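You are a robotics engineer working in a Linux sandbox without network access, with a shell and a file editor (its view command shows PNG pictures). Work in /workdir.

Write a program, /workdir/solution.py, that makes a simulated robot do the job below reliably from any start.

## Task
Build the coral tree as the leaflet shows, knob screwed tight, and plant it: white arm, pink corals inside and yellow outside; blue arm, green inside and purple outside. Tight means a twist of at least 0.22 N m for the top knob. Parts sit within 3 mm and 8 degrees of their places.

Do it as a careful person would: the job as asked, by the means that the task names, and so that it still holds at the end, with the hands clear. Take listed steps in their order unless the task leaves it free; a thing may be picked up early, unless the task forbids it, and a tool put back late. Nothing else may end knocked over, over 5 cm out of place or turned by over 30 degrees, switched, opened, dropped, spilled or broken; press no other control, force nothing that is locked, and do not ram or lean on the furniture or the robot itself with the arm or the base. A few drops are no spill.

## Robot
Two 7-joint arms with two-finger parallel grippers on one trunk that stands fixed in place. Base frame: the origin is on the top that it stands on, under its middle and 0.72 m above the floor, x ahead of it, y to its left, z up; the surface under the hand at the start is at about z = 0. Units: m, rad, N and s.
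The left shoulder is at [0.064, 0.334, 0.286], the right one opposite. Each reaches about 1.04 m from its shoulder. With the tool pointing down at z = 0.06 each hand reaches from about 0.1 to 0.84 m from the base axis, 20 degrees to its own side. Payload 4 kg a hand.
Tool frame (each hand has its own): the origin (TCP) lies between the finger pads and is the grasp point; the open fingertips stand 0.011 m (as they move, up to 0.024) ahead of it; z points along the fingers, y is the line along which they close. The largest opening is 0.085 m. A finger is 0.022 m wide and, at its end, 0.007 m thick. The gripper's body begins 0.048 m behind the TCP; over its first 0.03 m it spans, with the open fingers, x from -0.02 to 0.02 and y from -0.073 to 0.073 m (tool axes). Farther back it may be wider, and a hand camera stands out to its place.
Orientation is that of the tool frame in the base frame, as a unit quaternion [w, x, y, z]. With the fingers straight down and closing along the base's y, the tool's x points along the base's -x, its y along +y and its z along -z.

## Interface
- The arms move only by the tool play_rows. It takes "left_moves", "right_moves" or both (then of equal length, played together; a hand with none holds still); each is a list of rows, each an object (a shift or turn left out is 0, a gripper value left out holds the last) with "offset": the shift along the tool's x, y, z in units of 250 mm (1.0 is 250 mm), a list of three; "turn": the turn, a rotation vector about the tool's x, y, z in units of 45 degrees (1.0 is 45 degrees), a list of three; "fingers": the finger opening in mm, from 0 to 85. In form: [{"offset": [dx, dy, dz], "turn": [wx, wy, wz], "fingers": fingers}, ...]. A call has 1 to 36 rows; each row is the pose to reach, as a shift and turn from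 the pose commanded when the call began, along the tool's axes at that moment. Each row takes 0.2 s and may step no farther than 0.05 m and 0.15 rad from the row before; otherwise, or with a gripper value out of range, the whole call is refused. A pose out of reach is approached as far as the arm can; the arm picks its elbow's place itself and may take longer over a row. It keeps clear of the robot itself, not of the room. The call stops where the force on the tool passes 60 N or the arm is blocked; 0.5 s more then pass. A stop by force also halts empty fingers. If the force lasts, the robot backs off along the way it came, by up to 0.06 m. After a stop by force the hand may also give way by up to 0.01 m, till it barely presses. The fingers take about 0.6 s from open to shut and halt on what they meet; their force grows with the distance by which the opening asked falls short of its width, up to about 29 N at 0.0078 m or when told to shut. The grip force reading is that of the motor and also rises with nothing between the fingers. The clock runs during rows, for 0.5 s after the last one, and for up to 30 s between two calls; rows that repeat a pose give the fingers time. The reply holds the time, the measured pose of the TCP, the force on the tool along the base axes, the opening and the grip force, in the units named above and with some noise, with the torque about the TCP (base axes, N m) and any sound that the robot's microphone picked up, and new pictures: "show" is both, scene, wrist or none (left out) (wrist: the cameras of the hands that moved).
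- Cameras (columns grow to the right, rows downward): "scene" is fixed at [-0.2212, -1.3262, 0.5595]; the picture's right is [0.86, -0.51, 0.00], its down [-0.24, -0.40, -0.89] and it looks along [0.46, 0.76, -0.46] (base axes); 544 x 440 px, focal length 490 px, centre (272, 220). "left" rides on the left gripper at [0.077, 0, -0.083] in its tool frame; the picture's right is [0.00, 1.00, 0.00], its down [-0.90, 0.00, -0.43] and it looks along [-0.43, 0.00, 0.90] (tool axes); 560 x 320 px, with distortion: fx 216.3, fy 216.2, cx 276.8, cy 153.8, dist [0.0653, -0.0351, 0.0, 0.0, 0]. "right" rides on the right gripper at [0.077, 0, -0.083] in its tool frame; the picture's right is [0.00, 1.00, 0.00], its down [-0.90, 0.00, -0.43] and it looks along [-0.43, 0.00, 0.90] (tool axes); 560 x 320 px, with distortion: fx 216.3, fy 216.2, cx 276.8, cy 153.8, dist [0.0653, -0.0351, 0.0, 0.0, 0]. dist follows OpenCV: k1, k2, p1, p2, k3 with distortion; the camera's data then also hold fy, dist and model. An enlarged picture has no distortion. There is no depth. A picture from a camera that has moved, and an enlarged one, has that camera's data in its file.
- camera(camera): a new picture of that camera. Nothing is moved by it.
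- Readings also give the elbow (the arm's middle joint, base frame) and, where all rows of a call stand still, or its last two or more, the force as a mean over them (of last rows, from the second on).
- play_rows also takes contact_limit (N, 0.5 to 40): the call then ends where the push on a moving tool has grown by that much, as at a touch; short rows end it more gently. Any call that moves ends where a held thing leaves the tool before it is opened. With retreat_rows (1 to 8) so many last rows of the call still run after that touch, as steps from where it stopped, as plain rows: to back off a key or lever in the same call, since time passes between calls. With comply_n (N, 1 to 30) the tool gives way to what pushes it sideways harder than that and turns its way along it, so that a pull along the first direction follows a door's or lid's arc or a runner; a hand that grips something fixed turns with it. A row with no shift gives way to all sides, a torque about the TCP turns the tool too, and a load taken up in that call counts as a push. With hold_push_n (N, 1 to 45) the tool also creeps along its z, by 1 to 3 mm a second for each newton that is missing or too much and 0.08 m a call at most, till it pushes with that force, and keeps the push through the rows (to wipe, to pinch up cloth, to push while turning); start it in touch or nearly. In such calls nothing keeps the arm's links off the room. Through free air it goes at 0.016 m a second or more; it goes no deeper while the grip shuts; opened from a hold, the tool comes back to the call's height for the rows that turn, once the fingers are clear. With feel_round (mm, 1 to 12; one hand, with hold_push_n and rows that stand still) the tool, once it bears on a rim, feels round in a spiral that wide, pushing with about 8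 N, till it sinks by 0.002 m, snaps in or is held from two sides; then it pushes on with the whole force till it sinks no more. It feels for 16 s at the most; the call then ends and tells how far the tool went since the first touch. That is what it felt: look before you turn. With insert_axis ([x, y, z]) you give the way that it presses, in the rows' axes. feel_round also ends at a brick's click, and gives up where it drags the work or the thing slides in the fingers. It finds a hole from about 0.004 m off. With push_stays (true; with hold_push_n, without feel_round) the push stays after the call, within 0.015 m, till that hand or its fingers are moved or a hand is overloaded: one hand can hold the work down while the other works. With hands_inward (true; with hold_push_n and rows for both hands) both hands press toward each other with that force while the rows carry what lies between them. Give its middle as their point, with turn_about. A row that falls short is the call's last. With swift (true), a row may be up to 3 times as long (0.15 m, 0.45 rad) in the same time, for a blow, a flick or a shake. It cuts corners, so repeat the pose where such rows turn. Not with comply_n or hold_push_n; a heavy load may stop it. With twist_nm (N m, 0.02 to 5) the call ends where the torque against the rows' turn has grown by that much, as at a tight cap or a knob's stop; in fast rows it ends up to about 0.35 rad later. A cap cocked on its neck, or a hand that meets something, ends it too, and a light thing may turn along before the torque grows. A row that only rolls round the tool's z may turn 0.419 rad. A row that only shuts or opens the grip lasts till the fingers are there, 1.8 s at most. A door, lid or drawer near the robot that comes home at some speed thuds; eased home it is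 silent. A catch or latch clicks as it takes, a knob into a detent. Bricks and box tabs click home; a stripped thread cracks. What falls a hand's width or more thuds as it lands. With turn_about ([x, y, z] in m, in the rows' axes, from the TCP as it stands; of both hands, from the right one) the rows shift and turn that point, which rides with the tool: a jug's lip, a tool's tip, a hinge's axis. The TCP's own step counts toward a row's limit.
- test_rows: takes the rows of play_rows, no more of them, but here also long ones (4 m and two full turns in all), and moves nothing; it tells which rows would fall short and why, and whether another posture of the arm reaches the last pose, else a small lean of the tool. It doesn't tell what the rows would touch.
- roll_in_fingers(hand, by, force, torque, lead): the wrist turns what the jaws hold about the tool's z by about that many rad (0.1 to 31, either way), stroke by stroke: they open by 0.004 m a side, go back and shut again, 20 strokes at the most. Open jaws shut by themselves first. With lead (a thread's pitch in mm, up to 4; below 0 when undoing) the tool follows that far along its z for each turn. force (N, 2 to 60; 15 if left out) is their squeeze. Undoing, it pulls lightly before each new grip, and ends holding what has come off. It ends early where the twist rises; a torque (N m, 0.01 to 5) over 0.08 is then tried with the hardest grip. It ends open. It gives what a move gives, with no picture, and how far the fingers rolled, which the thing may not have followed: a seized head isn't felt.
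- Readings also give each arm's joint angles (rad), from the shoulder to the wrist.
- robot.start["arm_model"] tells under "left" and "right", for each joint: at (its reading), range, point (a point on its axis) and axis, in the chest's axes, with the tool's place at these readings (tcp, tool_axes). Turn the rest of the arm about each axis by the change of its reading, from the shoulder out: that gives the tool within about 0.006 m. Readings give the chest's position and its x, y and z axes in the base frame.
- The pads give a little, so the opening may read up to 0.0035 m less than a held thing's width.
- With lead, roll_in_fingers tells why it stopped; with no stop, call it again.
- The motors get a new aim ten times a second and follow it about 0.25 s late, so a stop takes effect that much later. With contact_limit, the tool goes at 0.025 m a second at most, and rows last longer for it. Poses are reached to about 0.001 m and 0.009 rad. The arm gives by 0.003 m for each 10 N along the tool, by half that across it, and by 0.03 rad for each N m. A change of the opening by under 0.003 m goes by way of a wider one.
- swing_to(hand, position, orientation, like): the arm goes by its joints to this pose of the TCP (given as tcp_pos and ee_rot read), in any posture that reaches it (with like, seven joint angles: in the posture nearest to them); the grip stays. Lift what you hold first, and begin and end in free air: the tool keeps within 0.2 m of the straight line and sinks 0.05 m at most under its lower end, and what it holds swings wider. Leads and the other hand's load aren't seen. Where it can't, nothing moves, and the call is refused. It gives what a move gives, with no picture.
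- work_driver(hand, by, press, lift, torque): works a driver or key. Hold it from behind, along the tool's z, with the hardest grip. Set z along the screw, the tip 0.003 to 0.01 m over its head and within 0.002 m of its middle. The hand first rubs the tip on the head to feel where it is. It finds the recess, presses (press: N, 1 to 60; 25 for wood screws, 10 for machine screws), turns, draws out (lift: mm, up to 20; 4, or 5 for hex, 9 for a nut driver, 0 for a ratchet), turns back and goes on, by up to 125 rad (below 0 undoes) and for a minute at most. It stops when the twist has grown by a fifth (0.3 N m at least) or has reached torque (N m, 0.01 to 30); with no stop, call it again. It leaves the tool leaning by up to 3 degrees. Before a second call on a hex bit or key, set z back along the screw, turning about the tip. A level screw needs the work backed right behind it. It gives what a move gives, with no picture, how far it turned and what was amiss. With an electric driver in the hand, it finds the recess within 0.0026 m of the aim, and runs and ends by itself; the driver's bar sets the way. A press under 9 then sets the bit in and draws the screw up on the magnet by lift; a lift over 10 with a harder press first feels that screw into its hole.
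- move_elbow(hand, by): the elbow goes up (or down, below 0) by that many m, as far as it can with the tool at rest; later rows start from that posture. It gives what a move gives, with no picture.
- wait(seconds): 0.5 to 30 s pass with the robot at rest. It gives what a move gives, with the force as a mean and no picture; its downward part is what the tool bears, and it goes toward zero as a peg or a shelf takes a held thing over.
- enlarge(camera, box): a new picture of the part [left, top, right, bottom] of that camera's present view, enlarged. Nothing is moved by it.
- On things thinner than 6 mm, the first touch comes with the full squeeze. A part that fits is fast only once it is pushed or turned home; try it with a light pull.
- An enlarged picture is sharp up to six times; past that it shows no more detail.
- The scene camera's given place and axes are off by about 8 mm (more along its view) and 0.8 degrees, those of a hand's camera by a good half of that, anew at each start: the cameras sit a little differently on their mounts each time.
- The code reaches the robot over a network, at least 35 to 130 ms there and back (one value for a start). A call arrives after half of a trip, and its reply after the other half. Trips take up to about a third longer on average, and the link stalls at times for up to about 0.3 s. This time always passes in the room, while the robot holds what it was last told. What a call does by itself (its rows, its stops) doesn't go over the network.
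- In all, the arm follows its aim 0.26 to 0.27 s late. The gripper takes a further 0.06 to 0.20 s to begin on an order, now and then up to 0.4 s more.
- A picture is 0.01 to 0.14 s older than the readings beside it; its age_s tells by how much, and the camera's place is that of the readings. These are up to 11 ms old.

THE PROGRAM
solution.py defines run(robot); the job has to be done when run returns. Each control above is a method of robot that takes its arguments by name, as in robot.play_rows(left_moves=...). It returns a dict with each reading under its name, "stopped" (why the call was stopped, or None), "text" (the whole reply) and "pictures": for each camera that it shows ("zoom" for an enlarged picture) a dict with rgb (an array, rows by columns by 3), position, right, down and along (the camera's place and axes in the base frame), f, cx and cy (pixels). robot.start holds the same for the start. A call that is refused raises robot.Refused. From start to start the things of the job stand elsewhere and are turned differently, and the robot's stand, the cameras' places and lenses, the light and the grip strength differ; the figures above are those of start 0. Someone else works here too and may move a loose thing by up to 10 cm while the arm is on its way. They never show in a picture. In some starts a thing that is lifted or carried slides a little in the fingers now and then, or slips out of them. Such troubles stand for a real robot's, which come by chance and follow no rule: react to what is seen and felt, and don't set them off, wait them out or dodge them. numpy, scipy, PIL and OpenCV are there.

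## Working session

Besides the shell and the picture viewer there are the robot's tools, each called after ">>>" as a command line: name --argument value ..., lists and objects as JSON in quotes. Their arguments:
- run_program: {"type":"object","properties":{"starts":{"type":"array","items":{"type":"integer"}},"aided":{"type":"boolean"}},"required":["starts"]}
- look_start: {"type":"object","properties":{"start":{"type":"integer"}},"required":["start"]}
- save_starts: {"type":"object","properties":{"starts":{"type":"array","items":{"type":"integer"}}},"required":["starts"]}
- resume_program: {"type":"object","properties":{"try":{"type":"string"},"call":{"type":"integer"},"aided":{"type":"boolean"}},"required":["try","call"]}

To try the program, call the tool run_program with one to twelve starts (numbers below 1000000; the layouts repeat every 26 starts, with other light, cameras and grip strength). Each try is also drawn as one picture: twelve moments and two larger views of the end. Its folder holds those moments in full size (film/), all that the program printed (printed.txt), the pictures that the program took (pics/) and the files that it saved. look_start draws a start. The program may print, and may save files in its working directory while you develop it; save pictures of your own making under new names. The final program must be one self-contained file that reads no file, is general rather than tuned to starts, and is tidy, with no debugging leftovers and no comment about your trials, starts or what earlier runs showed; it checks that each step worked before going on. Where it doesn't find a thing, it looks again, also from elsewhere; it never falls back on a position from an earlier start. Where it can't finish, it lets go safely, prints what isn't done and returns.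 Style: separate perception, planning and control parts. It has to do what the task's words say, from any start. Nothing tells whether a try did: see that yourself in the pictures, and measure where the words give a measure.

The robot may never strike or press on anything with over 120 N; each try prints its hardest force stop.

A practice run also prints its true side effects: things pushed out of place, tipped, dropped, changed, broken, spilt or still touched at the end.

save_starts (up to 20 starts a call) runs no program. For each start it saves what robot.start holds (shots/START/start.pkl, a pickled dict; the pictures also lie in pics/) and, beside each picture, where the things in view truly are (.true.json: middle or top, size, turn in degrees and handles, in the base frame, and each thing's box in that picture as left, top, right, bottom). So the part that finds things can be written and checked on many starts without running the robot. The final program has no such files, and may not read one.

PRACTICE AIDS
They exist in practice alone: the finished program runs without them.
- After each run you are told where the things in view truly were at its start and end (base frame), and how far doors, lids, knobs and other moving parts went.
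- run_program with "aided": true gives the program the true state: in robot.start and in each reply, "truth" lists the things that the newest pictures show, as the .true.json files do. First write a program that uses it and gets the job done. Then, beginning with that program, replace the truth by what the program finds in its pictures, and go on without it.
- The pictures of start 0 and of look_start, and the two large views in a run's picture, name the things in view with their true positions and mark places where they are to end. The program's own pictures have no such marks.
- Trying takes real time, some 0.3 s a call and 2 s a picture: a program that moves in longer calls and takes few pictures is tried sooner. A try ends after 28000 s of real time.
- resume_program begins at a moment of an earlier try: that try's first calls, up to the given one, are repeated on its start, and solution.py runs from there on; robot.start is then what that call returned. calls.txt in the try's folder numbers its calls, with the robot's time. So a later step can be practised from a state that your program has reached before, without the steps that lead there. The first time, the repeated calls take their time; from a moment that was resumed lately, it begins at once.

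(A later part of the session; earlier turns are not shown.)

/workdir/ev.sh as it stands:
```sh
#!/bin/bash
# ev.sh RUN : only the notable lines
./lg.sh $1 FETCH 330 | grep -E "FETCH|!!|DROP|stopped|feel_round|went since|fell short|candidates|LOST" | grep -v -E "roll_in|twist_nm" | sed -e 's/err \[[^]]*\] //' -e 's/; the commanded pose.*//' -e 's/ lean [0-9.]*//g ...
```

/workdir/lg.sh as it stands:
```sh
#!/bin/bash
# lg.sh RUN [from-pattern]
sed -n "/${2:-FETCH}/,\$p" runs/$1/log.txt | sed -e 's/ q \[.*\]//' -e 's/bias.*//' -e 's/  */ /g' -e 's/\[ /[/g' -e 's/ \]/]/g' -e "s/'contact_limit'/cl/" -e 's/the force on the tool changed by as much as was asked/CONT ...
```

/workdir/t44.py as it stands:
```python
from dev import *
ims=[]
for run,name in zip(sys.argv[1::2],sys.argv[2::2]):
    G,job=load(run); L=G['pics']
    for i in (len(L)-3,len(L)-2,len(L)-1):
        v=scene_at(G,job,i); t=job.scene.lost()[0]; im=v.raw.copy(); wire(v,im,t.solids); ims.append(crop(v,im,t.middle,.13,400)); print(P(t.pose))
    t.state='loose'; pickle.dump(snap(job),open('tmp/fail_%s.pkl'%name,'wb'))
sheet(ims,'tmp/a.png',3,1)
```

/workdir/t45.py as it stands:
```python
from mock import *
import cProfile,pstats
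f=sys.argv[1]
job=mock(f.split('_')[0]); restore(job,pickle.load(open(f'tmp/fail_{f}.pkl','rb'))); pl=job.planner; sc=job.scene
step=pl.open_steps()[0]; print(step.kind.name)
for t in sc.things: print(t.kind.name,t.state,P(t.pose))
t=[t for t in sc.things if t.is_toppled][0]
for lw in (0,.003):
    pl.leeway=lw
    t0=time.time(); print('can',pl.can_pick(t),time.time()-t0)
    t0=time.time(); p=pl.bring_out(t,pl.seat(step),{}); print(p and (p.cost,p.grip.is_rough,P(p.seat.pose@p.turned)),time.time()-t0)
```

>>> run_program --starts '[214,217,218,220,221,222,227,228,229,216,224,231]'

```text
start 214: the program ran to its end; ended at 985 s after 446 calls; force stops 0; side effects: none; picture: runs/029_start214/film.png
truly, at the start (base frame, m): ballast weight middle [0.113, 0.022, 0.008], turned -71.0 degrees; ballast weight middle [0.415, 0.075, 0.008], turned -112.0 degrees; long collar middle [0.136, -0.28, 0.025], turned -111.0 degrees; white arm middle [0.37, -0.48, 0.006], turned 0.0 degrees; long collar middle [0.249, -0.326, 0.025], turned -63.0 degrees; blue arm middle [0.285, -0.409, 0.006], turned 4.0 degrees; short collar middle [0.378, -0.267, 0.013], turned -107.0 degrees; number tag middle [0.36, -0.328, 0.004], turned -91.0 degrees; pink coral middle [0.19, 0.201, 0.033], turned -102.0 degrees; pink coral middle [0.307, 0.233, 0.033], turned -52.0 degrees; yellow coral middle [0.36, 0.221, 0.041], turned -102.0 degrees; yellow coral middle [0.242, 0.189, 0.041], turned -52.0 degrees; green coral middle [0.201, 0.255, 0.029], turned -102.0 degrees; green coral middle [0.295, 0.178, 0.029], turned -52.0 degrees; purple coral middle [0.254, 0.244, 0.037], turned -102.0 degrees; purple coral middle [0.348, 0.166, 0.037], turned -52.0 degrees
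truly, at the end (base frame, m): ballast weight middle [0.29, -0.049, 0.02], turned 90.0 degrees; ballast weight middle [0.291, -0.192, 0.02], turned -90.0 degrees; white arm middle [0.29, -0.121, 0.068], turned 90.0 degrees; long collar middle [0.29, -0.121, 0.099], turned 0.0 degrees; blue arm middle [0.291, -0.12, 0.13], turned 0.0 degrees; short collar middle [0.291, -0.12, 0.148], turned -90.0 degrees; number tag middle [0.29, -0.12, 0.165], turned -90.0 degrees; pink coral middle [0.291, -0.201, 0.083], turned -17.0 degrees; pink coral middle [0.291, -0.041, 0.083], turned 31.0 degrees; yellow coral middle [0.291, -0.25, 0.09], turned 104.0 degrees; yellow coral middle [0.29, 0.009, 0.091], turned -179.0 degrees; green coral middle [0.351, -0.12, 0.141], turned -105.0 degrees; green coral middle [0.23, -0.12, 0.141], turned -45.0 degrees; purple coral middle [0.4, -0.121, 0.148], turned -122.0 degrees; purple coral middle [0.181, -0.12, 0.148], turned -51.0 degrees; top knob middle [0.29, -0.12, 0.186], turned -90.0 degrees
The coral tree is built, tight and planted.
sim 985 s, real 1049 s, 446 calls, 61 pictures

start 217: the program ran to its end; ended at 1274 s after 548 calls; force stops 0; side effects: none; picture: runs/029_start217/film.png
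truly, at the start (base frame, m): ballast weight middle [0.217, -0.318, 0.008], turned -111.0 degrees; ballast weight middle [0.386, -0.305, 0.008], turned -53.0 degrees; long collar middle [0.123, -0.684, 0.025], turned -109.0 degrees; white arm middle [0.332, -0.902, 0.006], turned -3.0 degrees; long collar middle [0.211, -0.708, 0.025], turned -114.0 degrees; blue arm middle [0.26, -0.821, 0.006], turned -1.0 degrees; short collar middle [0.333, -0.767, 0.013], turned -80.0 degrees; number tag middle [0.404, -0.655, 0.004], turned -87.0 degrees; pink coral middle [0.134, -0.213, 0.033], turned -75.0 degrees; pink coral middle [0.224, -0.132, 0.033], turned -25.0 degrees; yellow coral middle [0.276, -0.118, 0.041], turned -75.0 degrees; yellow coral middle [0.186, -0.2, 0.041], turned -25.0 degrees; green coral middle [0.238, -0.186, 0.029], turned -25.0 degrees; purple coral middle [0.172, -0.146, 0.037], turned -75.0 degrees; purple coral middle [0.291, -0.172, 0.037], turned -25.0 degrees; top knob middle [0.395, -0.443, 0.018], turned -108.0 degrees
truly, at the end (base frame, m): ballast weight middle [0.29, -0.449, 0.02], turned -90.0 degrees; ballast weight middle [0.29, -0.594, 0.02], turned -90.0 degrees; long collar middle [0.29, -0.521, 0.037], turned -90.0 degrees; white arm middle [0.29, -0.522, 0.068], turned 90.0 degrees; long collar middle [0.29, -0.522, 0.099], turned -90.0 degrees; blue arm middle [0.291, -0.521, 0.13], turned 180.0 degrees; short collar middle [0.29, -0.522, 0.148], turned -90.0 degrees; number tag middle [0.29, -0.522, 0.165], turned -90.0 degrees; pink coral middle [0.29, -0.602, 0.083], turned 180.0 degrees; pink coral middle [0.291, -0.442, 0.083], turned 15.0 degrees; yellow coral middle [0.291, -0.391, 0.091], turned -135.0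 degrees; yellow coral middle [0.29, -0.652, 0.09], turned 165.0 degrees; green coral middle [0.23, -0.522, 0.141], turned 118.0 degrees; green coral middle [0.351, -0.521, 0.141], turned -60.0 degrees; purple coral middle [0.18, -0.52, 0.148], turned 74.0 degrees; purple coral middle [0.401, -0.521, 0.148], turned -30.0 degrees
Trying again, as the ballast weight is not between the fingers.
The coral tree is built, tight and planted.
sim 1274 s, real 1329 s, 548 calls, 84 pictures

start 218: the program ran to its end; ended at 1177 s after 518 calls; force stops 0; side effects: none; picture: runs/029_start218/film.png
truly, at the start (base frame, m): ballast weight middle [0.118, -0.049, 0.008], turned -62.0 degrees; ballast weight middle [0.43, 0.064, 0.008], turned -80.0 degrees; long collar middle [0.206, -0.26, 0.025], turned -73.0 degrees; white arm middle [0.365, -0.548, 0.006], turned 11.0 degrees; long collar middle [0.239, -0.352, 0.025], turned -99.0 degrees; blue arm middle [0.279, -0.463, 0.006], turned 0.0 degrees; short collar middle [0.445, -0.298, 0.013], turned -120.0 degrees; number tag middle [0.422, -0.375, 0.004], turned -77.0 degrees; pink coral middle [0.3, 0.168, 0.033], turned -92.0 degrees; pink coral middle [0.409, 0.221, 0.033], turned -42.0 degrees; yellow coral middle [0.463, 0.219, 0.041], turned -92.0 degrees; yellow coral middle [0.354, 0.166, 0.041], turned -42.0 degrees; green coral middle [0.301, 0.224, 0.029], turned -92.0 degrees; green coral middle [0.408, 0.165, 0.029], turned -42.0 degrees; purple coral middle [0.355, 0.222, 0.037], turned -92.0 degrees; purple coral middle [0.462, 0.163, 0.037], turned -42.0 degrees
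truly, at the end (base frame, m): ballast weight middle [0.34, -0.099, 0.02], turned 90.0 degrees; ballast weight middle [0.341, -0.243, 0.02], turned -90.0 degrees; long collar middle [0.341, -0.171, 0.099], turned -90.0 degrees; white arm middle [0.34, -0.17, 0.068], turned 90.0 degrees; long collar middle [0.34, -0.171, 0.037], turned 0.0 degrees; blue arm middle [0.341, -0.171, 0.13], turned 0.0 degrees; short collar middle [0.341, -0.171, 0.148], turned -90.0 degrees; number tag middle [0.341, -0.171, 0.165], turned 0.0 degrees; pink coral middle [0.341, -0.251, 0.083], turned -31.0 degrees; pink coral middle [0.341, -0.09, 0.083], turned 32.0 degrees; yellow coral middle [0.34, -0.3, 0.091], turned 120.0 degrees; yellow coral middle [0.34, -0.04, 0.091], turned -159.0 degrees; green coral middle [0.401, -0.172, 0.141], turned -106.0 degrees; green coral middle [0.281, -0.171, 0.141], turned -44.0 degrees; purple coral middle [0.451, -0.172, 0.148], turned -119.0 degrees; purple coral middle [0.231, -0.171, 0.148], turned -54.0 degrees
Trying again, as the long collar has slipped out of the fingers.
Trying again, as the number tag has slipped out of the fingers.
The coral tree is built, tight and planted.
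sim 1177 s, real 1223 s, 518 calls, 82 pictures

start 220: the program ran to its end; ended at 1367 s after 586 calls; force stops 0; side effects: none; picture: runs/029_start220/film.png
truly, at the start (base frame, m): ballast weight middle [0.197, -0.32, 0.008], turned -83.0 degrees; ballast weight middle [0.427, -0.311, 0.008], turned -94.0 degrees; long collar middle [0.178, -0.623, 0.025], turned -123.0 degrees; white arm middle [0.403, -0.906, 0.006], turned 3.0 degrees; long collar middle [0.299, -0.683, 0.025], turned -101.0 degrees; blue arm middle [0.386, -0.804, 0.006], turned 6.0 degrees; short collar middle [0.399, -0.645, 0.013], turned -94.0 degrees; number tag middle [0.417, -0.721, 0.004], turned -104.0 degrees; pink coral middle [0.316, -0.204, 0.033], turned -93.0 degrees; pink coral middle [0.427, -0.153, 0.033], turned -43.0 degrees; yellow coral middle [0.481, -0.155, 0.041], turned -93.0 degrees; yellow coral middle [0.37, -0.206, 0.041], turned -43.0 degrees; green coral middle [0.319, -0.148, 0.029], turned -93.0 degrees; green coral middle [0.424, -0.209, 0.029], turned -43.0 degrees; purple coral middle [0.373, -0.151, 0.037], turned -93.0 degrees; purple coral middle [0.479, -0.211, 0.037], turned -43.0 degrees
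truly, at the end (base frame, m): ballast weight middle [0.29, -0.592, 0.02], turned -91.0 degrees; ballast weight middle [0.293, -0.448, 0.02], turned -90.0 degrees; long collar middle [0.291, -0.52, 0.037], turned 0.0 degrees; white arm middle [0.292, -0.52, 0.068], turned 89.0 degrees; long collar middle [0.292, -0.52, 0.099], turned -91.0 degrees; blue arm middle [0.291, -0.52, 0.13], turned -1.0 degrees; short collar middle [0.291, -0.52, 0.148], turned -91.0 degrees; number tag middle [0.291, -0.52, 0.165], turned -92.0 degrees; pink coral middle [0.291, -0.6, 0.083], turned -176.0 degrees; pink coral middle [0.294, -0.44, 0.083], turned 17.0 degrees; yellow coral middle [0.29, -0.65, 0.09], turned 120.0 degrees; yellow coral middle [0.293, -0.39, 0.091], turned 134.0 degrees; green coral middle [0.352, -0.521, 0.141], turned -106.0 degrees; green coral middle [0.232, -0.52, 0.141], turned -45.0 degrees; purple coral middle [0.401, -0.522, 0.148], turned -153.0 degrees; purple coral middle [0.182, -0.519, 0.148], turned -105.0 degrees
Trying again, as the ballast weight has slipped out of the fingers.
Trying again, as the ballast weight has slipped out of the fingers.
The coral tree is built, tight and planted.
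sim 1367 s, real 1414 s, 586 calls, 89 pictures

start 221: the program ran to its end; ended at 1296 s after 543 calls; force stops 0; side effects: none; picture: runs/029_start221/film.png
truly, at the start (base frame, m): ballast weight middle [0.164, -0.316, 0.008], turned -68.0 degrees; ballast weight middle [0.397, -0.326, 0.008], turned -84.0 degrees; long collar middle [0.151, -0.749, 0.025], turned -87.0 degrees; white arm middle [0.233, -0.905, 0.006], turned 11.0 degrees; long collar middle [0.12, -0.686, 0.025], turned -122.0 degrees; blue arm middle [0.346, -0.805, 0.006], turned -2.0 degrees; short collar middle [0.266, -0.74, 0.013], turned -102.0 degrees; number tag middle [0.409, -0.691, 0.004], turned -103.0 degrees; pink coral middle [0.094, -0.223, 0.033], turned -72.0 degrees; pink coral middle [0.18, -0.137, 0.033], turned -22.0 degrees; yellow coral middle [0.231, -0.121, 0.041], turned -72.0 degrees; yellow coral middle [0.145, -0.207, 0.041], turned -22.0 degrees; green coral middle [0.077, -0.17, 0.029], turned -72.0 degrees; green coral middle [0.197, -0.19, 0.029], turned -22.0 degrees; purple coral middle [0.128, -0.154, 0.037], turned -72.0 degrees; purple coral middle [0.248, -0.174, 0.037], turned -22.0 degrees
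truly, at the end (base frame, m): ballast weight middle [0.291, -0.449, 0.02], turned -90.0 degrees; ballast weight middle [0.29, -0.593, 0.02], turned -90.0 degrees; long collar middle [0.29, -0.52, 0.099], turned 0.0 degrees; white arm middle [0.29, -0.52, 0.068], turned 90.0 degrees; blue arm middle [0.29, -0.521, 0.13], turned 0.0 degrees; short collar middle [0.29, -0.52, 0.148], turned -90.0 degrees; number tag middle [0.29, -0.52, 0.165], turned -90.0 degrees; pink coral middle [0.289, -0.44, 0.083], turned 0.0 degrees; pink coral middle [0.29, -0.6, 0.083], turned -135.0 degrees; yellow coral middle [0.29, -0.649, 0.091], turned -91.0 degrees; yellow coral middle [0.29, -0.39, 0.091], turned -28.0 degrees; green coral middle [0.351, -0.52, 0.141], turned -180.0 degrees; green coral middle [0.23, -0.521, 0.141], turned 166.0 degrees; purple coral middle [0.401, -0.52, 0.148], turned -91.0 degrees; purple coral middle [0.179, -0.522, 0.148], turned 165.0 degrees; top knob middle [0.29, -0.52, 0.186], turned -164.0 degrees
Trying again, as the top knob is not between the fingers.
The coral tree is built, tight and planted.
sim 1296 s, real 1262 s, 543 calls, 83 pictures

start 222: the program ran to its end; ended at 1104 s after 463 calls; force stops 0; side effects: none; picture: runs/029_start222/film.png
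truly, at the start (base frame, m): ballast weight middle [0.156, -0.011, 0.008], turned -62.0 degrees; ballast weight middle [0.445, 0.013, 0.008], turned -117.0 degrees; long collar middle [0.169, -0.258, 0.025], turned -101.0 degrees; white arm middle [0.342, -0.58, 0.006], turned -7.0 degrees; long collar middle [0.263, -0.328, 0.025], turned -101.0 degrees; blue arm middle [0.253, -0.472, 0.006], turned -11.0 degrees; short collar middle [0.363, -0.34, 0.013], turned -116.0 degrees; number tag middle [0.464, -0.292, 0.004], turned -92.0 degrees; pink coral middle [0.259, 0.159, 0.033], turned -92.0 degrees; pink coral middle [0.369, 0.21, 0.033], turned -42.0 degrees; yellow coral middle [0.423, 0.208, 0.041], turned -92.0 degrees; yellow coral middle [0.313, 0.156, 0.041], turned -42.0 degrees; green coral middle [0.261, 0.215, 0.029], turned -92.0 degrees; green coral middle [0.367, 0.154, 0.029], turned -42.0 degrees; purple coral middle [0.315, 0.212, 0.037], turned -92.0 degrees; purple coral middle [0.421, 0.152, 0.037], turned -42.0 degrees
truly, at the end (base frame, m): ballast weight middle [0.34, -0.095, 0.02], turned 89.0 degrees; ballast weight middle [0.339, -0.24, 0.02], turned -90.0 degrees; long collar middle [0.339, -0.167, 0.037], turned -89.0 degrees; white arm middle [0.339, -0.168, 0.068], turned 90.0 degrees; long collar middle [0.339, -0.167, 0.099], turned -90.0 degrees; blue arm middle [0.339, -0.167, 0.13], turned -1.0 degrees; short collar middle [0.339, -0.167, 0.148], turned -90.0 degrees; number tag middle [0.339, -0.168, 0.165], turned -91.0 degrees; pink coral middle [0.339, -0.087, 0.083], turned 148.0 degrees; pink coral middle [0.338, -0.248, 0.083], turned -120.0 degrees; yellow coral middle [0.34, -0.038, 0.091], turned -90.0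 degrees; yellow coral middle [0.339, -0.298, 0.091], turned 36.0 degrees; green coral middle [0.279, -0.167, 0.141], turned -105.0 degrees; green coral middle [0.399, -0.167, 0.141], turned -45.0 degrees; purple coral middle [0.229, -0.167, 0.148], turned -120.0 degrees; purple coral middle [0.45, -0.169, 0.148], turned -76.0 degrees
The coral tree is built, tight and planted.
sim 1104 s, real 1150 s, 463 calls, 70 pictures

start 227: the program ran to its end; ended at 1074 s after 479 calls; force stops 0; side effects: none; picture: runs/029_start227/film.png
truly, at the start (base frame, m): ballast weight middle [0.167, -0.022, 0.008], turned -112.0 degrees; ballast weight middle [0.412, 0.029, 0.008], turned -107.0 degrees; long collar middle [0.159, -0.289, 0.025], turned -62.0 degrees; white arm middle [0.326, -0.553, 0.006], turned 2.0 degrees; long collar middle [0.284, -0.324, 0.025], turned -89.0 degrees; blue arm middle [0.402, -0.472, 0.006], turned -4.0 degrees; short collar middle [0.376, -0.379, 0.013], turned -84.0 degrees; number tag middle [0.459, -0.332, 0.004], turned -106.0 degrees; pink coral middle [0.137, 0.134, 0.033], turned -80.0 degrees; pink coral middle [0.233, 0.208, 0.033], turned -30.0 degrees; yellow coral middle [0.286, 0.218, 0.041], turned -80.0 degrees; yellow coral middle [0.19, 0.143, 0.041], turned -30.0 degrees; green coral middle [0.127, 0.189, 0.029], turned -80.0 degrees; green coral middle [0.243, 0.153, 0.029], turned -30.0 degrees; purple coral middle [0.18, 0.198, 0.037], turned -80.0 degrees; purple coral middle [0.297, 0.163, 0.037], turned -30.0 degrees
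truly, at the end (base frame, m): ballast weight middle [0.34, -0.099, 0.02], turned -90.0 degrees; ballast weight middle [0.34, -0.242, 0.02], turned -90.0 degrees; long collar middle [0.34, -0.17, 0.099], turned 180.0 degrees; white arm middle [0.34, -0.17, 0.068], turned 90.0 degrees; long collar middle [0.34, -0.17, 0.037], turned 180.0 degrees; blue arm middle [0.34, -0.171, 0.13], turned 0.0 degrees; short collar middle [0.34, -0.17, 0.148], turned -90.0 degrees; number tag middle [0.34, -0.171, 0.165], turned 0.0 degrees; pink coral middle [0.34, -0.251, 0.083], turned -165.0 degrees; pink coral middle [0.34, -0.091, 0.083], turned -119.0 degrees; yellow coral middle [0.34, -0.301, 0.091], turned 120.0 degrees; yellow coral middle [0.341, -0.04, 0.091], turned -157.0 degrees; green coral middle [0.28, -0.17, 0.141], turned -75.0 degrees; green coral middle [0.4, -0.171, 0.141], turned -45.0 degrees; purple coral middle [0.23, -0.17, 0.148], turned -119.0 degrees; purple coral middle [0.45, -0.172, 0.148], turned -77.0 degrees
The coral tree is built, tight and planted.
sim 1074 s, real 1150 s, 479 calls, 68 pictures

start 228: the program ran to its end; ended at 1009 s after 448 calls; force stops 0; side effects: none; picture: runs/029_start228/film.png
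truly, at the start (base frame, m): ballast weight middle [0.145, -0.042, 0.008], turned -115.0 degrees; ballast weight middle [0.411, 0.007, 0.008], turned -90.0 degrees; long collar middle [0.202, -0.324, 0.025], turned -128.0 degrees; white arm middle [0.367, -0.578, 0.006], turned 4.0 degrees; long collar middle [0.296, -0.329, 0.025], turned -72.0 degrees; blue arm middle [0.37, -0.49, 0.006], turned 10.0 degrees; short collar middle [0.358, -0.336, 0.013], turned -79.0 degrees; number tag middle [0.352, -0.401, 0.004], turned -74.0 degrees; pink coral middle [0.22, 0.153, 0.033], turned -89.0 degrees; pink coral middle [0.327, 0.212, 0.033], turned -39.0 degrees; yellow coral middle [0.381, 0.213, 0.041], turned -89.0 degrees; yellow coral middle [0.274, 0.154, 0.041], turned -39.0 degrees; green coral middle [0.219, 0.209, 0.029], turned -89.0 degrees; green coral middle [0.328, 0.156, 0.029], turned -39.0 degrees; purple coral middle [0.273, 0.21, 0.037], turned -89.0 degrees; purple coral middle [0.382, 0.157, 0.037], turned -39.0 degrees
truly, at the end (base frame, m): ballast weight middle [0.339, -0.097, 0.02], turned 91.0 degrees; ballast weight middle [0.342, -0.241, 0.02], turned -89.0 degrees; long collar middle [0.341, -0.169, 0.099], turned -179.0 degrees; white arm middle [0.341, -0.168, 0.068], turned 91.0 degrees; long collar middle [0.34, -0.168, 0.037], turned 2.0 degrees; blue arm middle [0.34, -0.168, 0.13], turned 0.0 degrees; short collar middle [0.341, -0.168, 0.148], turned -90.0 degrees; number tag middle [0.34, -0.168, 0.165], turned 0.0 degrees; pink coral middle [0.342, -0.248, 0.083], turned -31.0 degrees; pink coral middle [0.34, -0.088, 0.083], turned 17.0 degrees; yellow coral middle [0.343, -0.299, 0.091], turned 121.0 degrees; yellow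 coral middle [0.339, -0.039, 0.091], turned -156.0 degrees; green coral middle [0.401, -0.169, 0.141], turned -105.0 degrees; green coral middle [0.28, -0.168, 0.141], turned -46.0 degrees; purple coral middle [0.45, -0.169, 0.148], turned -120.0 degrees; purple coral middle [0.231, -0.168, 0.148], turned -51.0 degrees
Trying again, as the ballast weight has slipped out of the fingers.
The coral tree is built, tight and planted.
sim 1009 s, real 1074 s, 448 calls, 65 pictures

start 229: the program ran to its end; ended at 1206 s after 522 calls; force stops 0; side effects: none; picture: runs/029_start229/film.png
truly, at the start (base frame, m): ballast weight middle [0.103, 0.016, 0.008], turned -84.0 degrees; ballast weight middle [0.393, 0.065, 0.008], turned -116.0 degrees; long collar middle [0.17, -0.301, 0.025], turned -72.0 degrees; white arm middle [0.195, -0.518, 0.006], turned 3.0 degrees; long collar middle [0.311, -0.268, 0.025], turned -104.0 degrees; blue arm middle [0.263, -0.407, 0.006], turned -3.0 degrees; short collar middle [0.251, -0.305, 0.013], turned -68.0 degrees; number tag middle [0.399, -0.286, 0.004], turned -85.0 degrees; pink coral middle [0.33, 0.219, 0.033], turned -104.0 degrees; pink coral middle [0.448, 0.246, 0.033], turned -54.0 degrees; yellow coral middle [0.5, 0.233, 0.041], turned -104.0 degrees; yellow coral middle [0.382, 0.205, 0.041], turned -54.0 degrees; green coral middle [0.344, 0.273, 0.029], turned -104.0 degrees; green coral middle [0.434, 0.192, 0.029], turned -54.0 degrees; purple coral middle [0.396, 0.259, 0.037], turned -104.0 degrees; purple coral middle [0.487, 0.178, 0.037], turned -54.0 degrees
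truly, at the end (base frame, m): ballast weight middle [0.291, -0.048, 0.02], turned -90.0 degrees; ballast weight middle [0.29, -0.192, 0.02], turned 90.0 degrees; long collar middle [0.29, -0.119, 0.099], turned -1.0 degrees; white arm middle [0.29, -0.12, 0.068], turned 89.0 degrees; long collar middle [0.29, -0.12, 0.037], turned -1.0 degrees; blue arm middle [0.291, -0.119, 0.13], turned -1.0 degrees; short collar middle [0.291, -0.119, 0.148], turned -1.0 degrees; number tag middle [0.291, -0.12, 0.165], turned -92.0 degrees; pink coral middle [0.289, -0.2, 0.083], turned -17.0 degrees; pink coral middle [0.291, -0.04, 0.083], turned -117.0 degrees; yellow coral middle [0.292, 0.011, 0.091], turned 54.0 degrees; yellow coral middle [0.288, -0.249, 0.091], turned 15.0 degrees; green coral middle [0.231, -0.118, 0.141], turned -106.0 degrees; green coral middle [0.351, -0.119, 0.141], turned -45.0 degrees; purple coral middle [0.18, -0.118, 0.148], turned -107.0 degrees; purple coral middle [0.401, -0.12, 0.148], turned -54.0 degrees
Trying again, as the white arm is not between the fingers.
The coral tree is built, tight and planted.
sim 1206 s, real 1301 s, 522 calls, 78 pictures

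start 216: the program ran to its end; ended at 1334 s after 557 calls; force stops 0; side effects: none; picture: runs/029_start216/film.png
truly, at the start (base frame, m): ballast weight middle [0.068, 0.134, 0.008], turned -72.0 degrees; ballast weight middle [0.352, 0.199, 0.008], turned -114.0 degrees; long collar middle [0.046, -0.149, 0.025], turned -62.0 degrees; white arm middle [0.336, -0.348, 0.006], turned 3.0 degrees; long collar middle [0.137, -0.056, 0.025], turned -85.0 degrees; blue arm middle [0.272, -0.273, 0.006], turned 5.0 degrees; short collar middle [0.252, -0.128, 0.013], turned -120.0 degrees; number tag middle [0.325, -0.165, 0.004], turned -88.0 degrees; pink coral middle [0.179, 0.334, 0.033], turned -77.0 degrees; pink coral middle [0.271, 0.413, 0.033], turned -27.0 degrees; yellow coral middle [0.324, 0.425, 0.041], turned -77.0 degrees; yellow coral middle [0.231, 0.346, 0.041], turned -27.0 degrees; green coral middle [0.166, 0.389, 0.029], turned -77.0 degrees; green coral middle [0.284, 0.359, 0.029], turned -27.0 degrees; purple coral middle [0.219, 0.401, 0.037], turned -77.0 degrees; purple coral middle [0.337, 0.371, 0.037], turned -27.0 degrees
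truly, at the end (base frame, m): ballast weight middle [0.241, 0.102, 0.02], turned -90.0 degrees; ballast weight middle [0.24, -0.041, 0.02], turned -90.0 degrees; long collar middle [0.24, 0.03, 0.099], turned -90.0 degrees; white arm middle [0.241, 0.03, 0.068], turned 90.0 degrees; long collar middle [0.241, 0.03, 0.037], turned -90.0 degrees; blue arm middle [0.24, 0.03, 0.13], turned -1.0 degrees; short collar middle [0.24, 0.031, 0.148], turned -90.0 degrees; number tag middle [0.24, 0.031, 0.165], turned -90.0 degrees; pink coral middle [0.241, 0.111, 0.083], turned -15.0 degrees; pink coral middle [0.241, -0.05, 0.083], turned -117.0 degrees; yellow coral middle [0.241, 0.16, 0.091], turned 61.0 degrees; yellow coral middle [0.241, -0.1, 0.091], turned 38.0 degrees; green coral middle [0.301, 0.03, 0.141], turned -15.0 degrees; green coral middle [0.18, 0.031, 0.141], turned -30.0 degrees; purple coral middle [0.13, 0.03, 0.148], turned -60.0 degrees; purple coral middle [0.35, 0.029, 0.148], turned 79.0 degrees
Trying again, as the short collar is not between the fingers.
The coral tree is built, tight and planted.
sim 1334 s, real 1358 s, 557 calls, 81 pictures

start 224: the program ran to its end; ended at 1149 s after 500 calls; force stops 0; side effects: none; picture: runs/029_start224/film.png
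truly, at the start (base frame, m): ballast weight middle [0.169, -0.364, 0.008], turned -80.0 degrees; ballast weight middle [0.403, -0.339, 0.008], turned -99.0 degrees; long collar middle [0.187, -0.726, 0.025], turned -102.0 degrees; white arm middle [0.34, -0.886, 0.006], turned -8.0 degrees; long collar middle [0.276, -0.692, 0.025], turned -69.0 degrees; blue arm middle [0.211, -0.797, 0.006], turned -3.0 degrees; short collar middle [0.337, -0.669, 0.013], turned -101.0 degrees; number tag middle [0.438, -0.686, 0.004], turned -88.0 degrees; pink coral middle [0.189, -0.204, 0.033], turned -96.0 degrees; pink coral middle [0.303, -0.161, 0.033], turned -46.0 degrees; yellow coral middle [0.356, -0.167, 0.041], turned -96.0 degrees; yellow coral middle [0.243, -0.211, 0.041], turned -46.0 degrees; green coral middle [0.196, -0.149, 0.029], turned -96.0 degrees; green coral middle [0.297, -0.216, 0.029], turned -46.0 degrees; purple coral middle [0.249, -0.155, 0.037], turned -96.0 degrees; purple coral middle [0.351, -0.223, 0.037], turned -46.0 degrees
truly, at the end (base frame, m): ballast weight middle [0.29, -0.449, 0.02], turned -90.0 degrees; ballast weight middle [0.29, -0.592, 0.02], turned -90.0 degrees; long collar middle [0.29, -0.52, 0.099], turned -90.0 degrees; white arm middle [0.29, -0.52, 0.068], turned 90.0 degrees; long collar middle [0.29, -0.52, 0.037], turned -90.0 degrees; blue arm middle [0.291, -0.52, 0.13], turned -1.0 degrees; short collar middle [0.29, -0.52, 0.148], turned -90.0 degrees; number tag middle [0.29, -0.52, 0.165], turned -90.0 degrees; pink coral middle [0.29, -0.601, 0.083], turned 180.0 degrees; pink coral middle [0.291, -0.441, 0.083], turned 16.0 degrees; yellow coral middle [0.291, -0.39, 0.091], turned -91.0 degrees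; yellow coral middle [0.289, -0.65, 0.091], turned 151.0 degrees; green coral middle [0.23, -0.52, 0.141], turned 116.0 degrees; green coral middle [0.351, -0.521, 0.141], turned -45.0 degrees; purple coral middle [0.18, -0.519, 0.148], turned 118.0 degrees; purple coral middle [0.4, -0.521, 0.149], turned -163.0 degrees
The coral tree is built, tight and planted.
sim 1149 s, real 1303 s, 500 calls, 74 pictures

start 231: the program ran to its end; ended at 443 s after 150 calls; force stops 0; side effects: none; picture: runs/029_start231/film.png
truly, at the start (base frame, m): ballast weight middle [0.19, -0.291, 0.008], turned -92.0 degrees; ballast weight middle [0.41, -0.365, 0.008], turned -81.0 degrees; white arm middle [0.209, -0.913, 0.006], turned 8.0 degrees; long collar middle [0.192, -0.682, 0.025], turned -119.0 degrees; blue arm middle [0.258, -0.813, 0.006], turned 3.0 degrees; short collar middle [0.335, -0.696, 0.013], turned -113.0 degrees; number tag middle [0.413, -0.716, 0.004], turned -86.0 degrees; pink coral middle [0.108, -0.201, 0.033], turned -83.0 degrees; pink coral middle [0.208, -0.132, 0.033], turned -33.0 degrees; yellow coral middle [0.261, -0.125, 0.041], turned -83.0 degrees; yellow coral middle [0.162, -0.195, 0.041], turned -33.0 degrees; green coral middle [0.101, -0.146, 0.029], turned -83.0 degrees; green coral middle [0.215, -0.187, 0.029], turned -33.0 degrees; purple coral middle [0.154, -0.139, 0.037], turned -83.0 degrees; purple coral middle [0.269, -0.181, 0.037], turned -33.0 degrees; top knob middle [0.275, -0.329, 0.018], turned -124.0 degrees
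truly, at the end (base frame, m): ballast weight middle [0.119, -0.265, 0.008], turned -89.0 degrees; ballast weight middle [0.29, -0.594, 0.02], turned 90.0 degrees; long collar middle [0.105, -0.626, 0.025], turned -103.0 degrees; white arm middle [0.209, -0.913, 0.006], turned 8.0 degrees; long collar middle [0.192, -0.682, 0.025], turned -119.0 degrees; blue arm middle [0.258, -0.813, 0.006], turned 3.0 degrees; short collar middle [0.335, -0.696, 0.013], turned -113.0 degrees; number tag middle [0.413, -0.716, 0.004], turned -86.0 degrees; pink coral middle [0.108, -0.201, 0.033], turned -83.0 degrees; pink coral middle [0.208, -0.132, 0.033], turned -33.0 degrees; yellow coral middle [0.261, -0.125, 0.041], turned -83.0 degrees; yellow coral middle [0.162, -0.195, 0.041], turned -33.0 degrees; green coral middle [0.101, -0.146, 0.029], turned -83.0 degrees; green coral middle [0.215, -0.187, 0.029], turned -33.0 degrees; purple coral middle [0.154, -0.139, 0.037], turned -83.0 degrees; purple coral middle [0.269, -0.181, 0.037], turned -33.0 degrees
Trying again, as the ballast weight is not between the fingers.
Trying again, as no hand can bring the ballast weight to its place.
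Trying again, as no hand can bring the ballast weight to its place.
Trying again, as no hand can bring the ballast weight to its place.
Trying again, as no hand can bring the ballast weight to its place.
Giving up, as no hand can bring the ballast weight to its place.
Not done: ballast weight, long collar, white arm, long collar, blue arm, short collar, number tag, top knob, pink coral, pink coral, yellow coral, yellow coral, green coral, green coral, purple coral, purple coral, tightening the knob.
sim 443 s, real 481 s, 150 calls, 34 pictures
```

View /workdir/runs/029_start231/film.png

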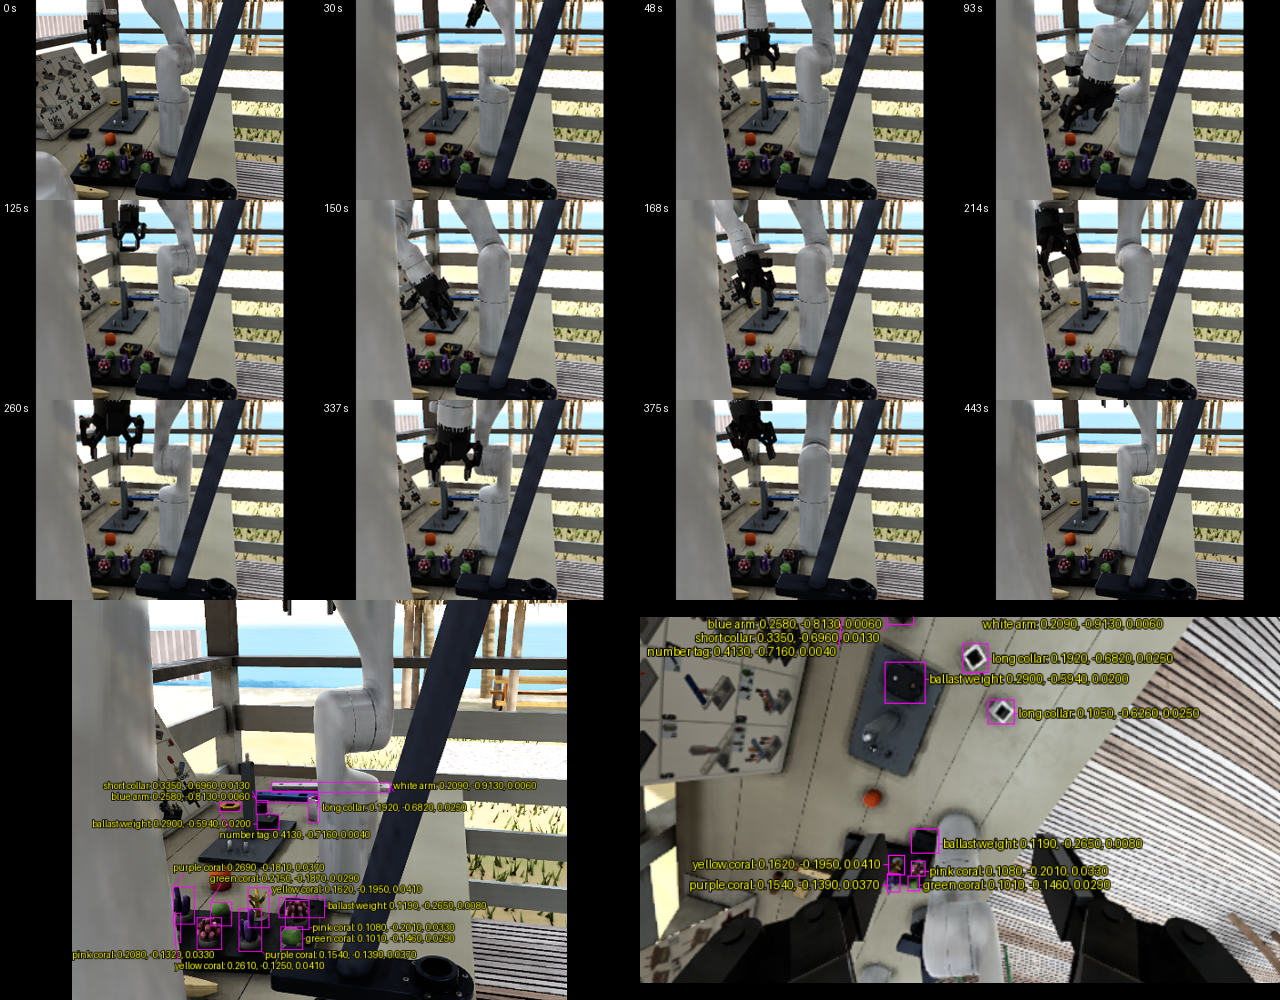

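```bash
cd /workdir && ./ev.sh 029_start231 220; python t44.py 029_start231 23_x; python t45.py 23_x
```

```text
 93.6 FETCH ballast weight right tilt -12 off 0 gap 11 from [410.3 -365.8 0.] yaw 8.7 to [290. -593. 12.] yaw 180.0
 137.6 FETCH ballast weight right tilt -30 off 6 gap 11 from [189.5 -292.7 0.] yaw -1.6 to [400. -213.8 0.] yaw -75.0
 158.8 !! fetch Mishap('the ballast weight is not between the fingers')
 187.2 LOST tray
 187.2 LOST ballast weight
 187.2 candidates tray 0.0s []
 192.0 candidates tray 0.5s [(0.95, '[185.8 -164.7 0.] yaw 7.4')]
 216.1 candidates tray 1.2s [(0.74, '[186.8 -163.6 0.] yaw 7.5')]
 216.1 candidates ballast weight 0.0s []
 222.8 candidates ballast weight 1.6s [(0.81, '[119.9 -267.6 0.] yaw -179.6')]
 249.6 candidates ballast weight 4.4s [(0.65, '[119.6 -266.9 0.] yaw -179.4')]
 249.6 LOST ballast weight
 249.6 candidates ballast weight 0.0s []
 261.5 candidates ballast weight 1.4s [(0.68, '[119.1 -265.6 0.] yaw -179.1')]
 287.4 candidates ballast weight 4.4s [(0.65, '[119.5 -267.4 0.] yaw 0.7')]
 287.4 LOST ballast weight
 287.4 candidates ballast weight 0.0s []
 312.8 candidates ballast weight 4.0s [(0.68, '[119.5 -266.2 0.] yaw -0.9')]
 339.2 candidates ballast weight 5.0s [(0.6, '[119.8 -266.5 0.] yaw 1.6')]
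 339.2 LOST ballast weight
 339.2 candidates ballast weight 0.0s []
 351.0 candidates ballast weight 1.8s [(0.72, '[118.9 -268. 0.] yaw 175.3'), (0.43, '[111.8 -252.3 0.] yaw 54.6')]
 377.1 candidates ballast weight 4.4s [(0.61, '[119.7 -267.2 0.] yaw 1.2')]
 377.1 LOST ballast weight
 377.1 candidates ballast weight 0.0s []
 400.1 candidates ballast weight 2.0s [(0.72, '[119.3 -266.7 0.] yaw 179.4'), (0.35, '[329.4 213.2 0.] yaw 79.1'), (0.26, '[313.9 221.8 0.] yaw 93.3')]
 426.2 candidates ballast weight 4.1s [(0.64, '[119.5 -266.9 0.] yaw 0.8'), (0.33, '[119.2 -239.6 0.] yaw -179.2')]
 426.2 LOST ballast weight
 426.2 !! build Mishap('no hand can bring the ballast weight to its place')
[ 119.7 -267.2    0. ] yaw 1.2 lean 0.0
[ 119.7 -267.2    0. ] yaw 1.2 lean 0.0
[ 119.7 -267.2    0. ] yaw 1.2 lean 0.0
ballast weight
stand loose [ 289.9 -521.2    0. ] yaw 90.0 lean 0.0
blue arm loose [ 257.5 -814.6    0. ] yaw 3.0 lean 0.0
white arm loose [ 209.3 -914.1    0. ] yaw 8.1 lean 0.0
number tag loose [ 412.3 -717.5    0. ] yaw 4.9 lean 0.0
top knob loose [ 274.9 -329.8    0. ] yaw -20.7 lean 0.0
tray loose [ 186.8 -163.6    0. ] yaw 7.5 lean 0.0
ballast weight loose [ 119.7 -267.2    0. ] yaw 1.2 lean 0.0
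ballast weight fitted [ 289.9 -593.2   12. ] yaw -180.0 lean 0.0
long collar loose [ 191.9 -683.4    0. ] yaw 61.3 lean 0.0
long collar loose [ 104.8 -627.2    0. ] yaw 77.0 lean 0.0
short collar loose [ 334.9 -697.1    0. ] yaw 67.6 lean 0.0
pink coral loose [ 110.2 -202.    22. ] yaw 7.5 lean 0.0
green coral loose [ 102.8 -146.5   22. ] yaw 7.5 lean 0.0
yellow coral loose [ 163.7 -194.9   22. ] yaw 7.5 lean 0.0
purple coral loose [ 156.4 -139.4   22. ] yaw 7.5 lean 0.0
green coral loose [ 217.2 -187.8   22. ] yaw 7.5 lean 0.0
pink coral loose [ 209.9 -132.3   22. ] yaw 7.5 lean 0.0
purple coral loose [ 270.8 -180.8   22. ] yaw 7.5 lean 0.0
yellow coral loose [ 263.4 -125.3   22. ] yaw 7.5 lean 0.0Traceback (most recent call last):
  File "/workdir/t45.py", line 7, in <module>
    t=[t for t in sc.things if t.is_toppled][0]
      ~~~~~~~~~~~~~~~~~~~~~~~~~~~~~~~~~~~~~~^^^
IndexError: list index out of range
```

View /workdir/tmp/a.png

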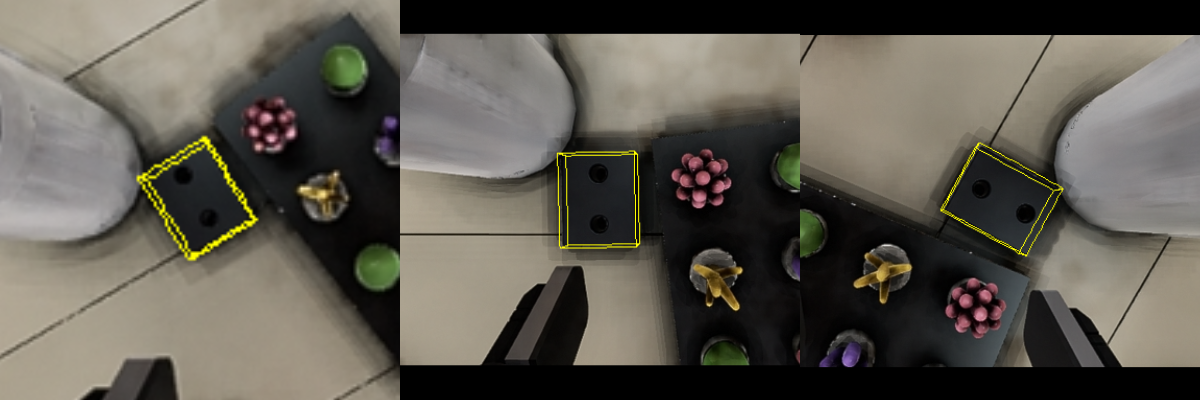

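```bash
cd /workdir && cat t41.py; grep -a -h "not between\|not where" runs/02*/printed.txt | sort | uniq -c; for r in 029_start217 029_start221 029_start229 029_start216; do echo == $r; ./ev.sh $r 200 | grep -a -B1 -A7 "!! fetch" | grep -a -v "0.0s"; done
```

```text
from mock import *
import mock as M
rng=np.random.default_rng(int(sys.argv[1])); N=int(sys.argv[2])
f0=Job.fetch; SN=[]
def fetch(j,p):
    SN.append((snap(j),j.scene.things.index(p.thing))); return f0(j,p)
for n in sys.argv[3:]:
  job=mock(n); sc=job.scene; SN.clear(); OUT.clear(); Job.fetch=fetch; t0=time.time()
  for t in sc.things:
    if not t.base: sc.move(t,t.pose@on_table(*rng.normal(size=2)*.0008,rng.normal()*.006))
  try:
    job.lookout.survey=lambda:None; job.build(); [job.pilot.park(a) for a in job.arms]; assert not job.planner.open_steps()
  except Exception as e: OUT.append('FAIL %r'%e)
  print(n,'full cpu %.0f'%(time.time()-t0),' | '.join(o for o in OUT if 'FAIL' in o or float(o.split(' c')[-1])>4.5),flush=True)
  Job.fetch=f0; S=[s for s in SN if 'coral' not in s[0]['things'][s[1]][0]]
  for trial in range(N):
    s,k=S[rng.integers(len(S))]; job=mock(n); restore(job,s); sc=job.scene; t=sc.things[k]
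    room=Room(sc.obstacles([t])[1:]+sc.fixtures,0)
    for _ in range(200):
        a=rng.uniform(0,6.28); pose=frame(rng.uniform(.06,.1)*np.array([np.cos(a),np.sin(a),0]))@t.pose
        if Room([x for x in sc.obstacles([t])[1:] if x not in sc.unknown]+sc.fixtures,0).slack(load_spheres(t.kind),pose)>.003: break
    else: continue
    sc.settle(t,pose); OUT.clear(); t0=time.time(); before=snap(job)
    try:
        while t.state!='fitted':
            job.attempt(job.planner.open_steps()[0]); assert len(OUT)<14
    except Exception as e: OUT.append('FAIL %r'%e); pickle.dump(before,open(f'tmp/fail_{n}_{trial}.pkl','wb'))
    print(n,trial,t.kind.name,(pose[:2,3]*1e3).round(),'cpu %.0f'%(time.time()-t0),' | '.join(OUT),flush=True)
      5 Trying again, as the ballast weight is not between the fingers.
      1 Trying again, as the long collar is not between the fingers.
      1 Trying again, as the number tag is not where it was.
      4 Trying again, as the pink coral is not where it was.
      3 Trying again, as the short collar is not between the fingers.
      1 Trying again, as the top knob is not between the fingers.
      2 Trying again, as the top knob is not where it was.
      2 Trying again, as the white arm is not between the fingers.
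== 029_start217
 93.3 FETCH ballast weight right tilt -12 off 0 gap 11 from [386.7 -305.5 0.] yaw -143.4 to [290.1 -592.2 12.] yaw 179.9
 111.0 !! fetch Mishap('the ballast weight is not between the fingers')
 133.4 LOST ballast weight
 137.4 candidates ballast weight 6.8s [(0.9, '[358.2 -228.2 0.] yaw 40.8'), (0.44, '[224.3 -318.1 16.] yaw 159.2')]
 161.0 candidates ballast weight 4.8s [(0.6, '[358.3 -227.9 0.] yaw 40.1'), (0.31, '[224.4 -312.7 16.] yaw 162.2')]
 161.0 FETCH ballast weight right tilt -12 off 0 gap 11 from [358.3 -227.9 0.] yaw -139.9 to [290.1 -592.2 12.] yaw 179.9
 200.0 FETCH ballast weight right tilt -30 off 6 gap 11 from [216.6 -318.4 0.] yaw -21.8 to [360. -268.6 0.] yaw -60.0
 230.1 play 6 {cl: 8} #100 r [364.1 -272.6 29.1] yaw -60.1 F [0.4 0. -2.7] M [-0.08 -0.03 0.] op 48.1 stopped in row 6 (right hand): CONTACT
== 029_start221
 481.0 FETCH top knob right tilt -22 off 2 gap 11 from [295.5 -309.8 0.] yaw -11.0 to [360. -292. 0.] yaw -15.0
 504.6 !! fetch Mishap('the top knob is not between the fingers')
 528.8 LOST top knob
 533.5 candidates top knob 1.4s [(0.98, '[348.3 -321.6 0.] yaw 19.2')]
 558.9 candidates top knob 1.3s [(0.94, '[348. -321.4 0.] yaw -5.9')]
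 558.9 FETCH top knob right tilt -0 off 0 gap 11 from [348. -321.4 0.] yaw -5.9 to [290.1 -519.8 174.] yaw -45.1
 775.2 text: ['fingers rolled: 11.886', 'strokes: 6', 'stopped: the twist at the wrist rose to the torque asked for']
 825.5 LOST tray
== 029_start229
 359.6 FETCH white arm right tilt -22 off 50 gap 11 from [195. -517.8 0.] yaw 3.3 to [289. -119.2 62.] yaw 89.6
 373.6 !! fetch Mishap('the white arm is not between the fingers')
 401.6 LOST white arm
 405.8 candidates white arm 1.0s [(0.88, '[117.5 -466.9 0.] yaw 4.0')]
 431.4 candidates white arm 2.0s [(0.98, '[117.8 -467.1 0.] yaw 4.0')]
 431.4 FETCH white arm right tilt -30 off 36 gap 11 from [117.8 -467.1 0.] yaw 4.0 to [289. -119.2 62.] yaw 89.6
 479.2 FETCH long collar right tilt -48 off 12 gap 11 from [420. -484.6 0.] yaw 90.0 to [289. -119.2 74.] yaw 89.6
 515.9 FETCH blue arm right tilt -12 off -33 gap 11 from [262.8 -406.8 0.] yaw 176.5 to [289.3 -119.1 124.] yaw 179.5
== 029_start216
 321.5 FETCH short collar right tilt -12 off -0 gap 11 from [251.5 -128.3 0.] yaw 59.9 to [340. 206.3 0.] yaw 30.0
 347.7 !! fetch Mishap('the short collar is not between the fingers')
 370.1 LOST short collar
 374.5 candidates short collar 2.8s [(0.86, '[169.1 -137.8 0.] yaw 50.5'), (0.49, '[276.3 104.4 27.] yaw 4.3 '), (0.43, '[248.1 93. 43.] yaw 5.8 '), (0.39, '[240.2 -16.2 27.] yaw 77.5 ')]
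 400.4 candidates short collar 6.4s [(0.9, '[168.8 -137.9 0.] yaw 50.1'), (0.41, '[250. -85.2 27.] yaw 89.5 ')]
 400.4 FETCH top knob right tilt -0 off 0 gap 11 from [232.5 187.2 0.] yaw 13.8 to [340. 206.3 0.] yaw 0.0
 448.1 FETCH white arm right tilt -22 off 50 gap 11 from [335.9 -348.4 0.] yaw 2.7 to [239.8 29.6 62.] yaw 89.9
 500.0 FETCH long collar left tilt 48 off 12 gap 11 from [46.1 -149.5 0.] yaw 28.8 to [239.8 29.6 74.] yaw -0.1
```

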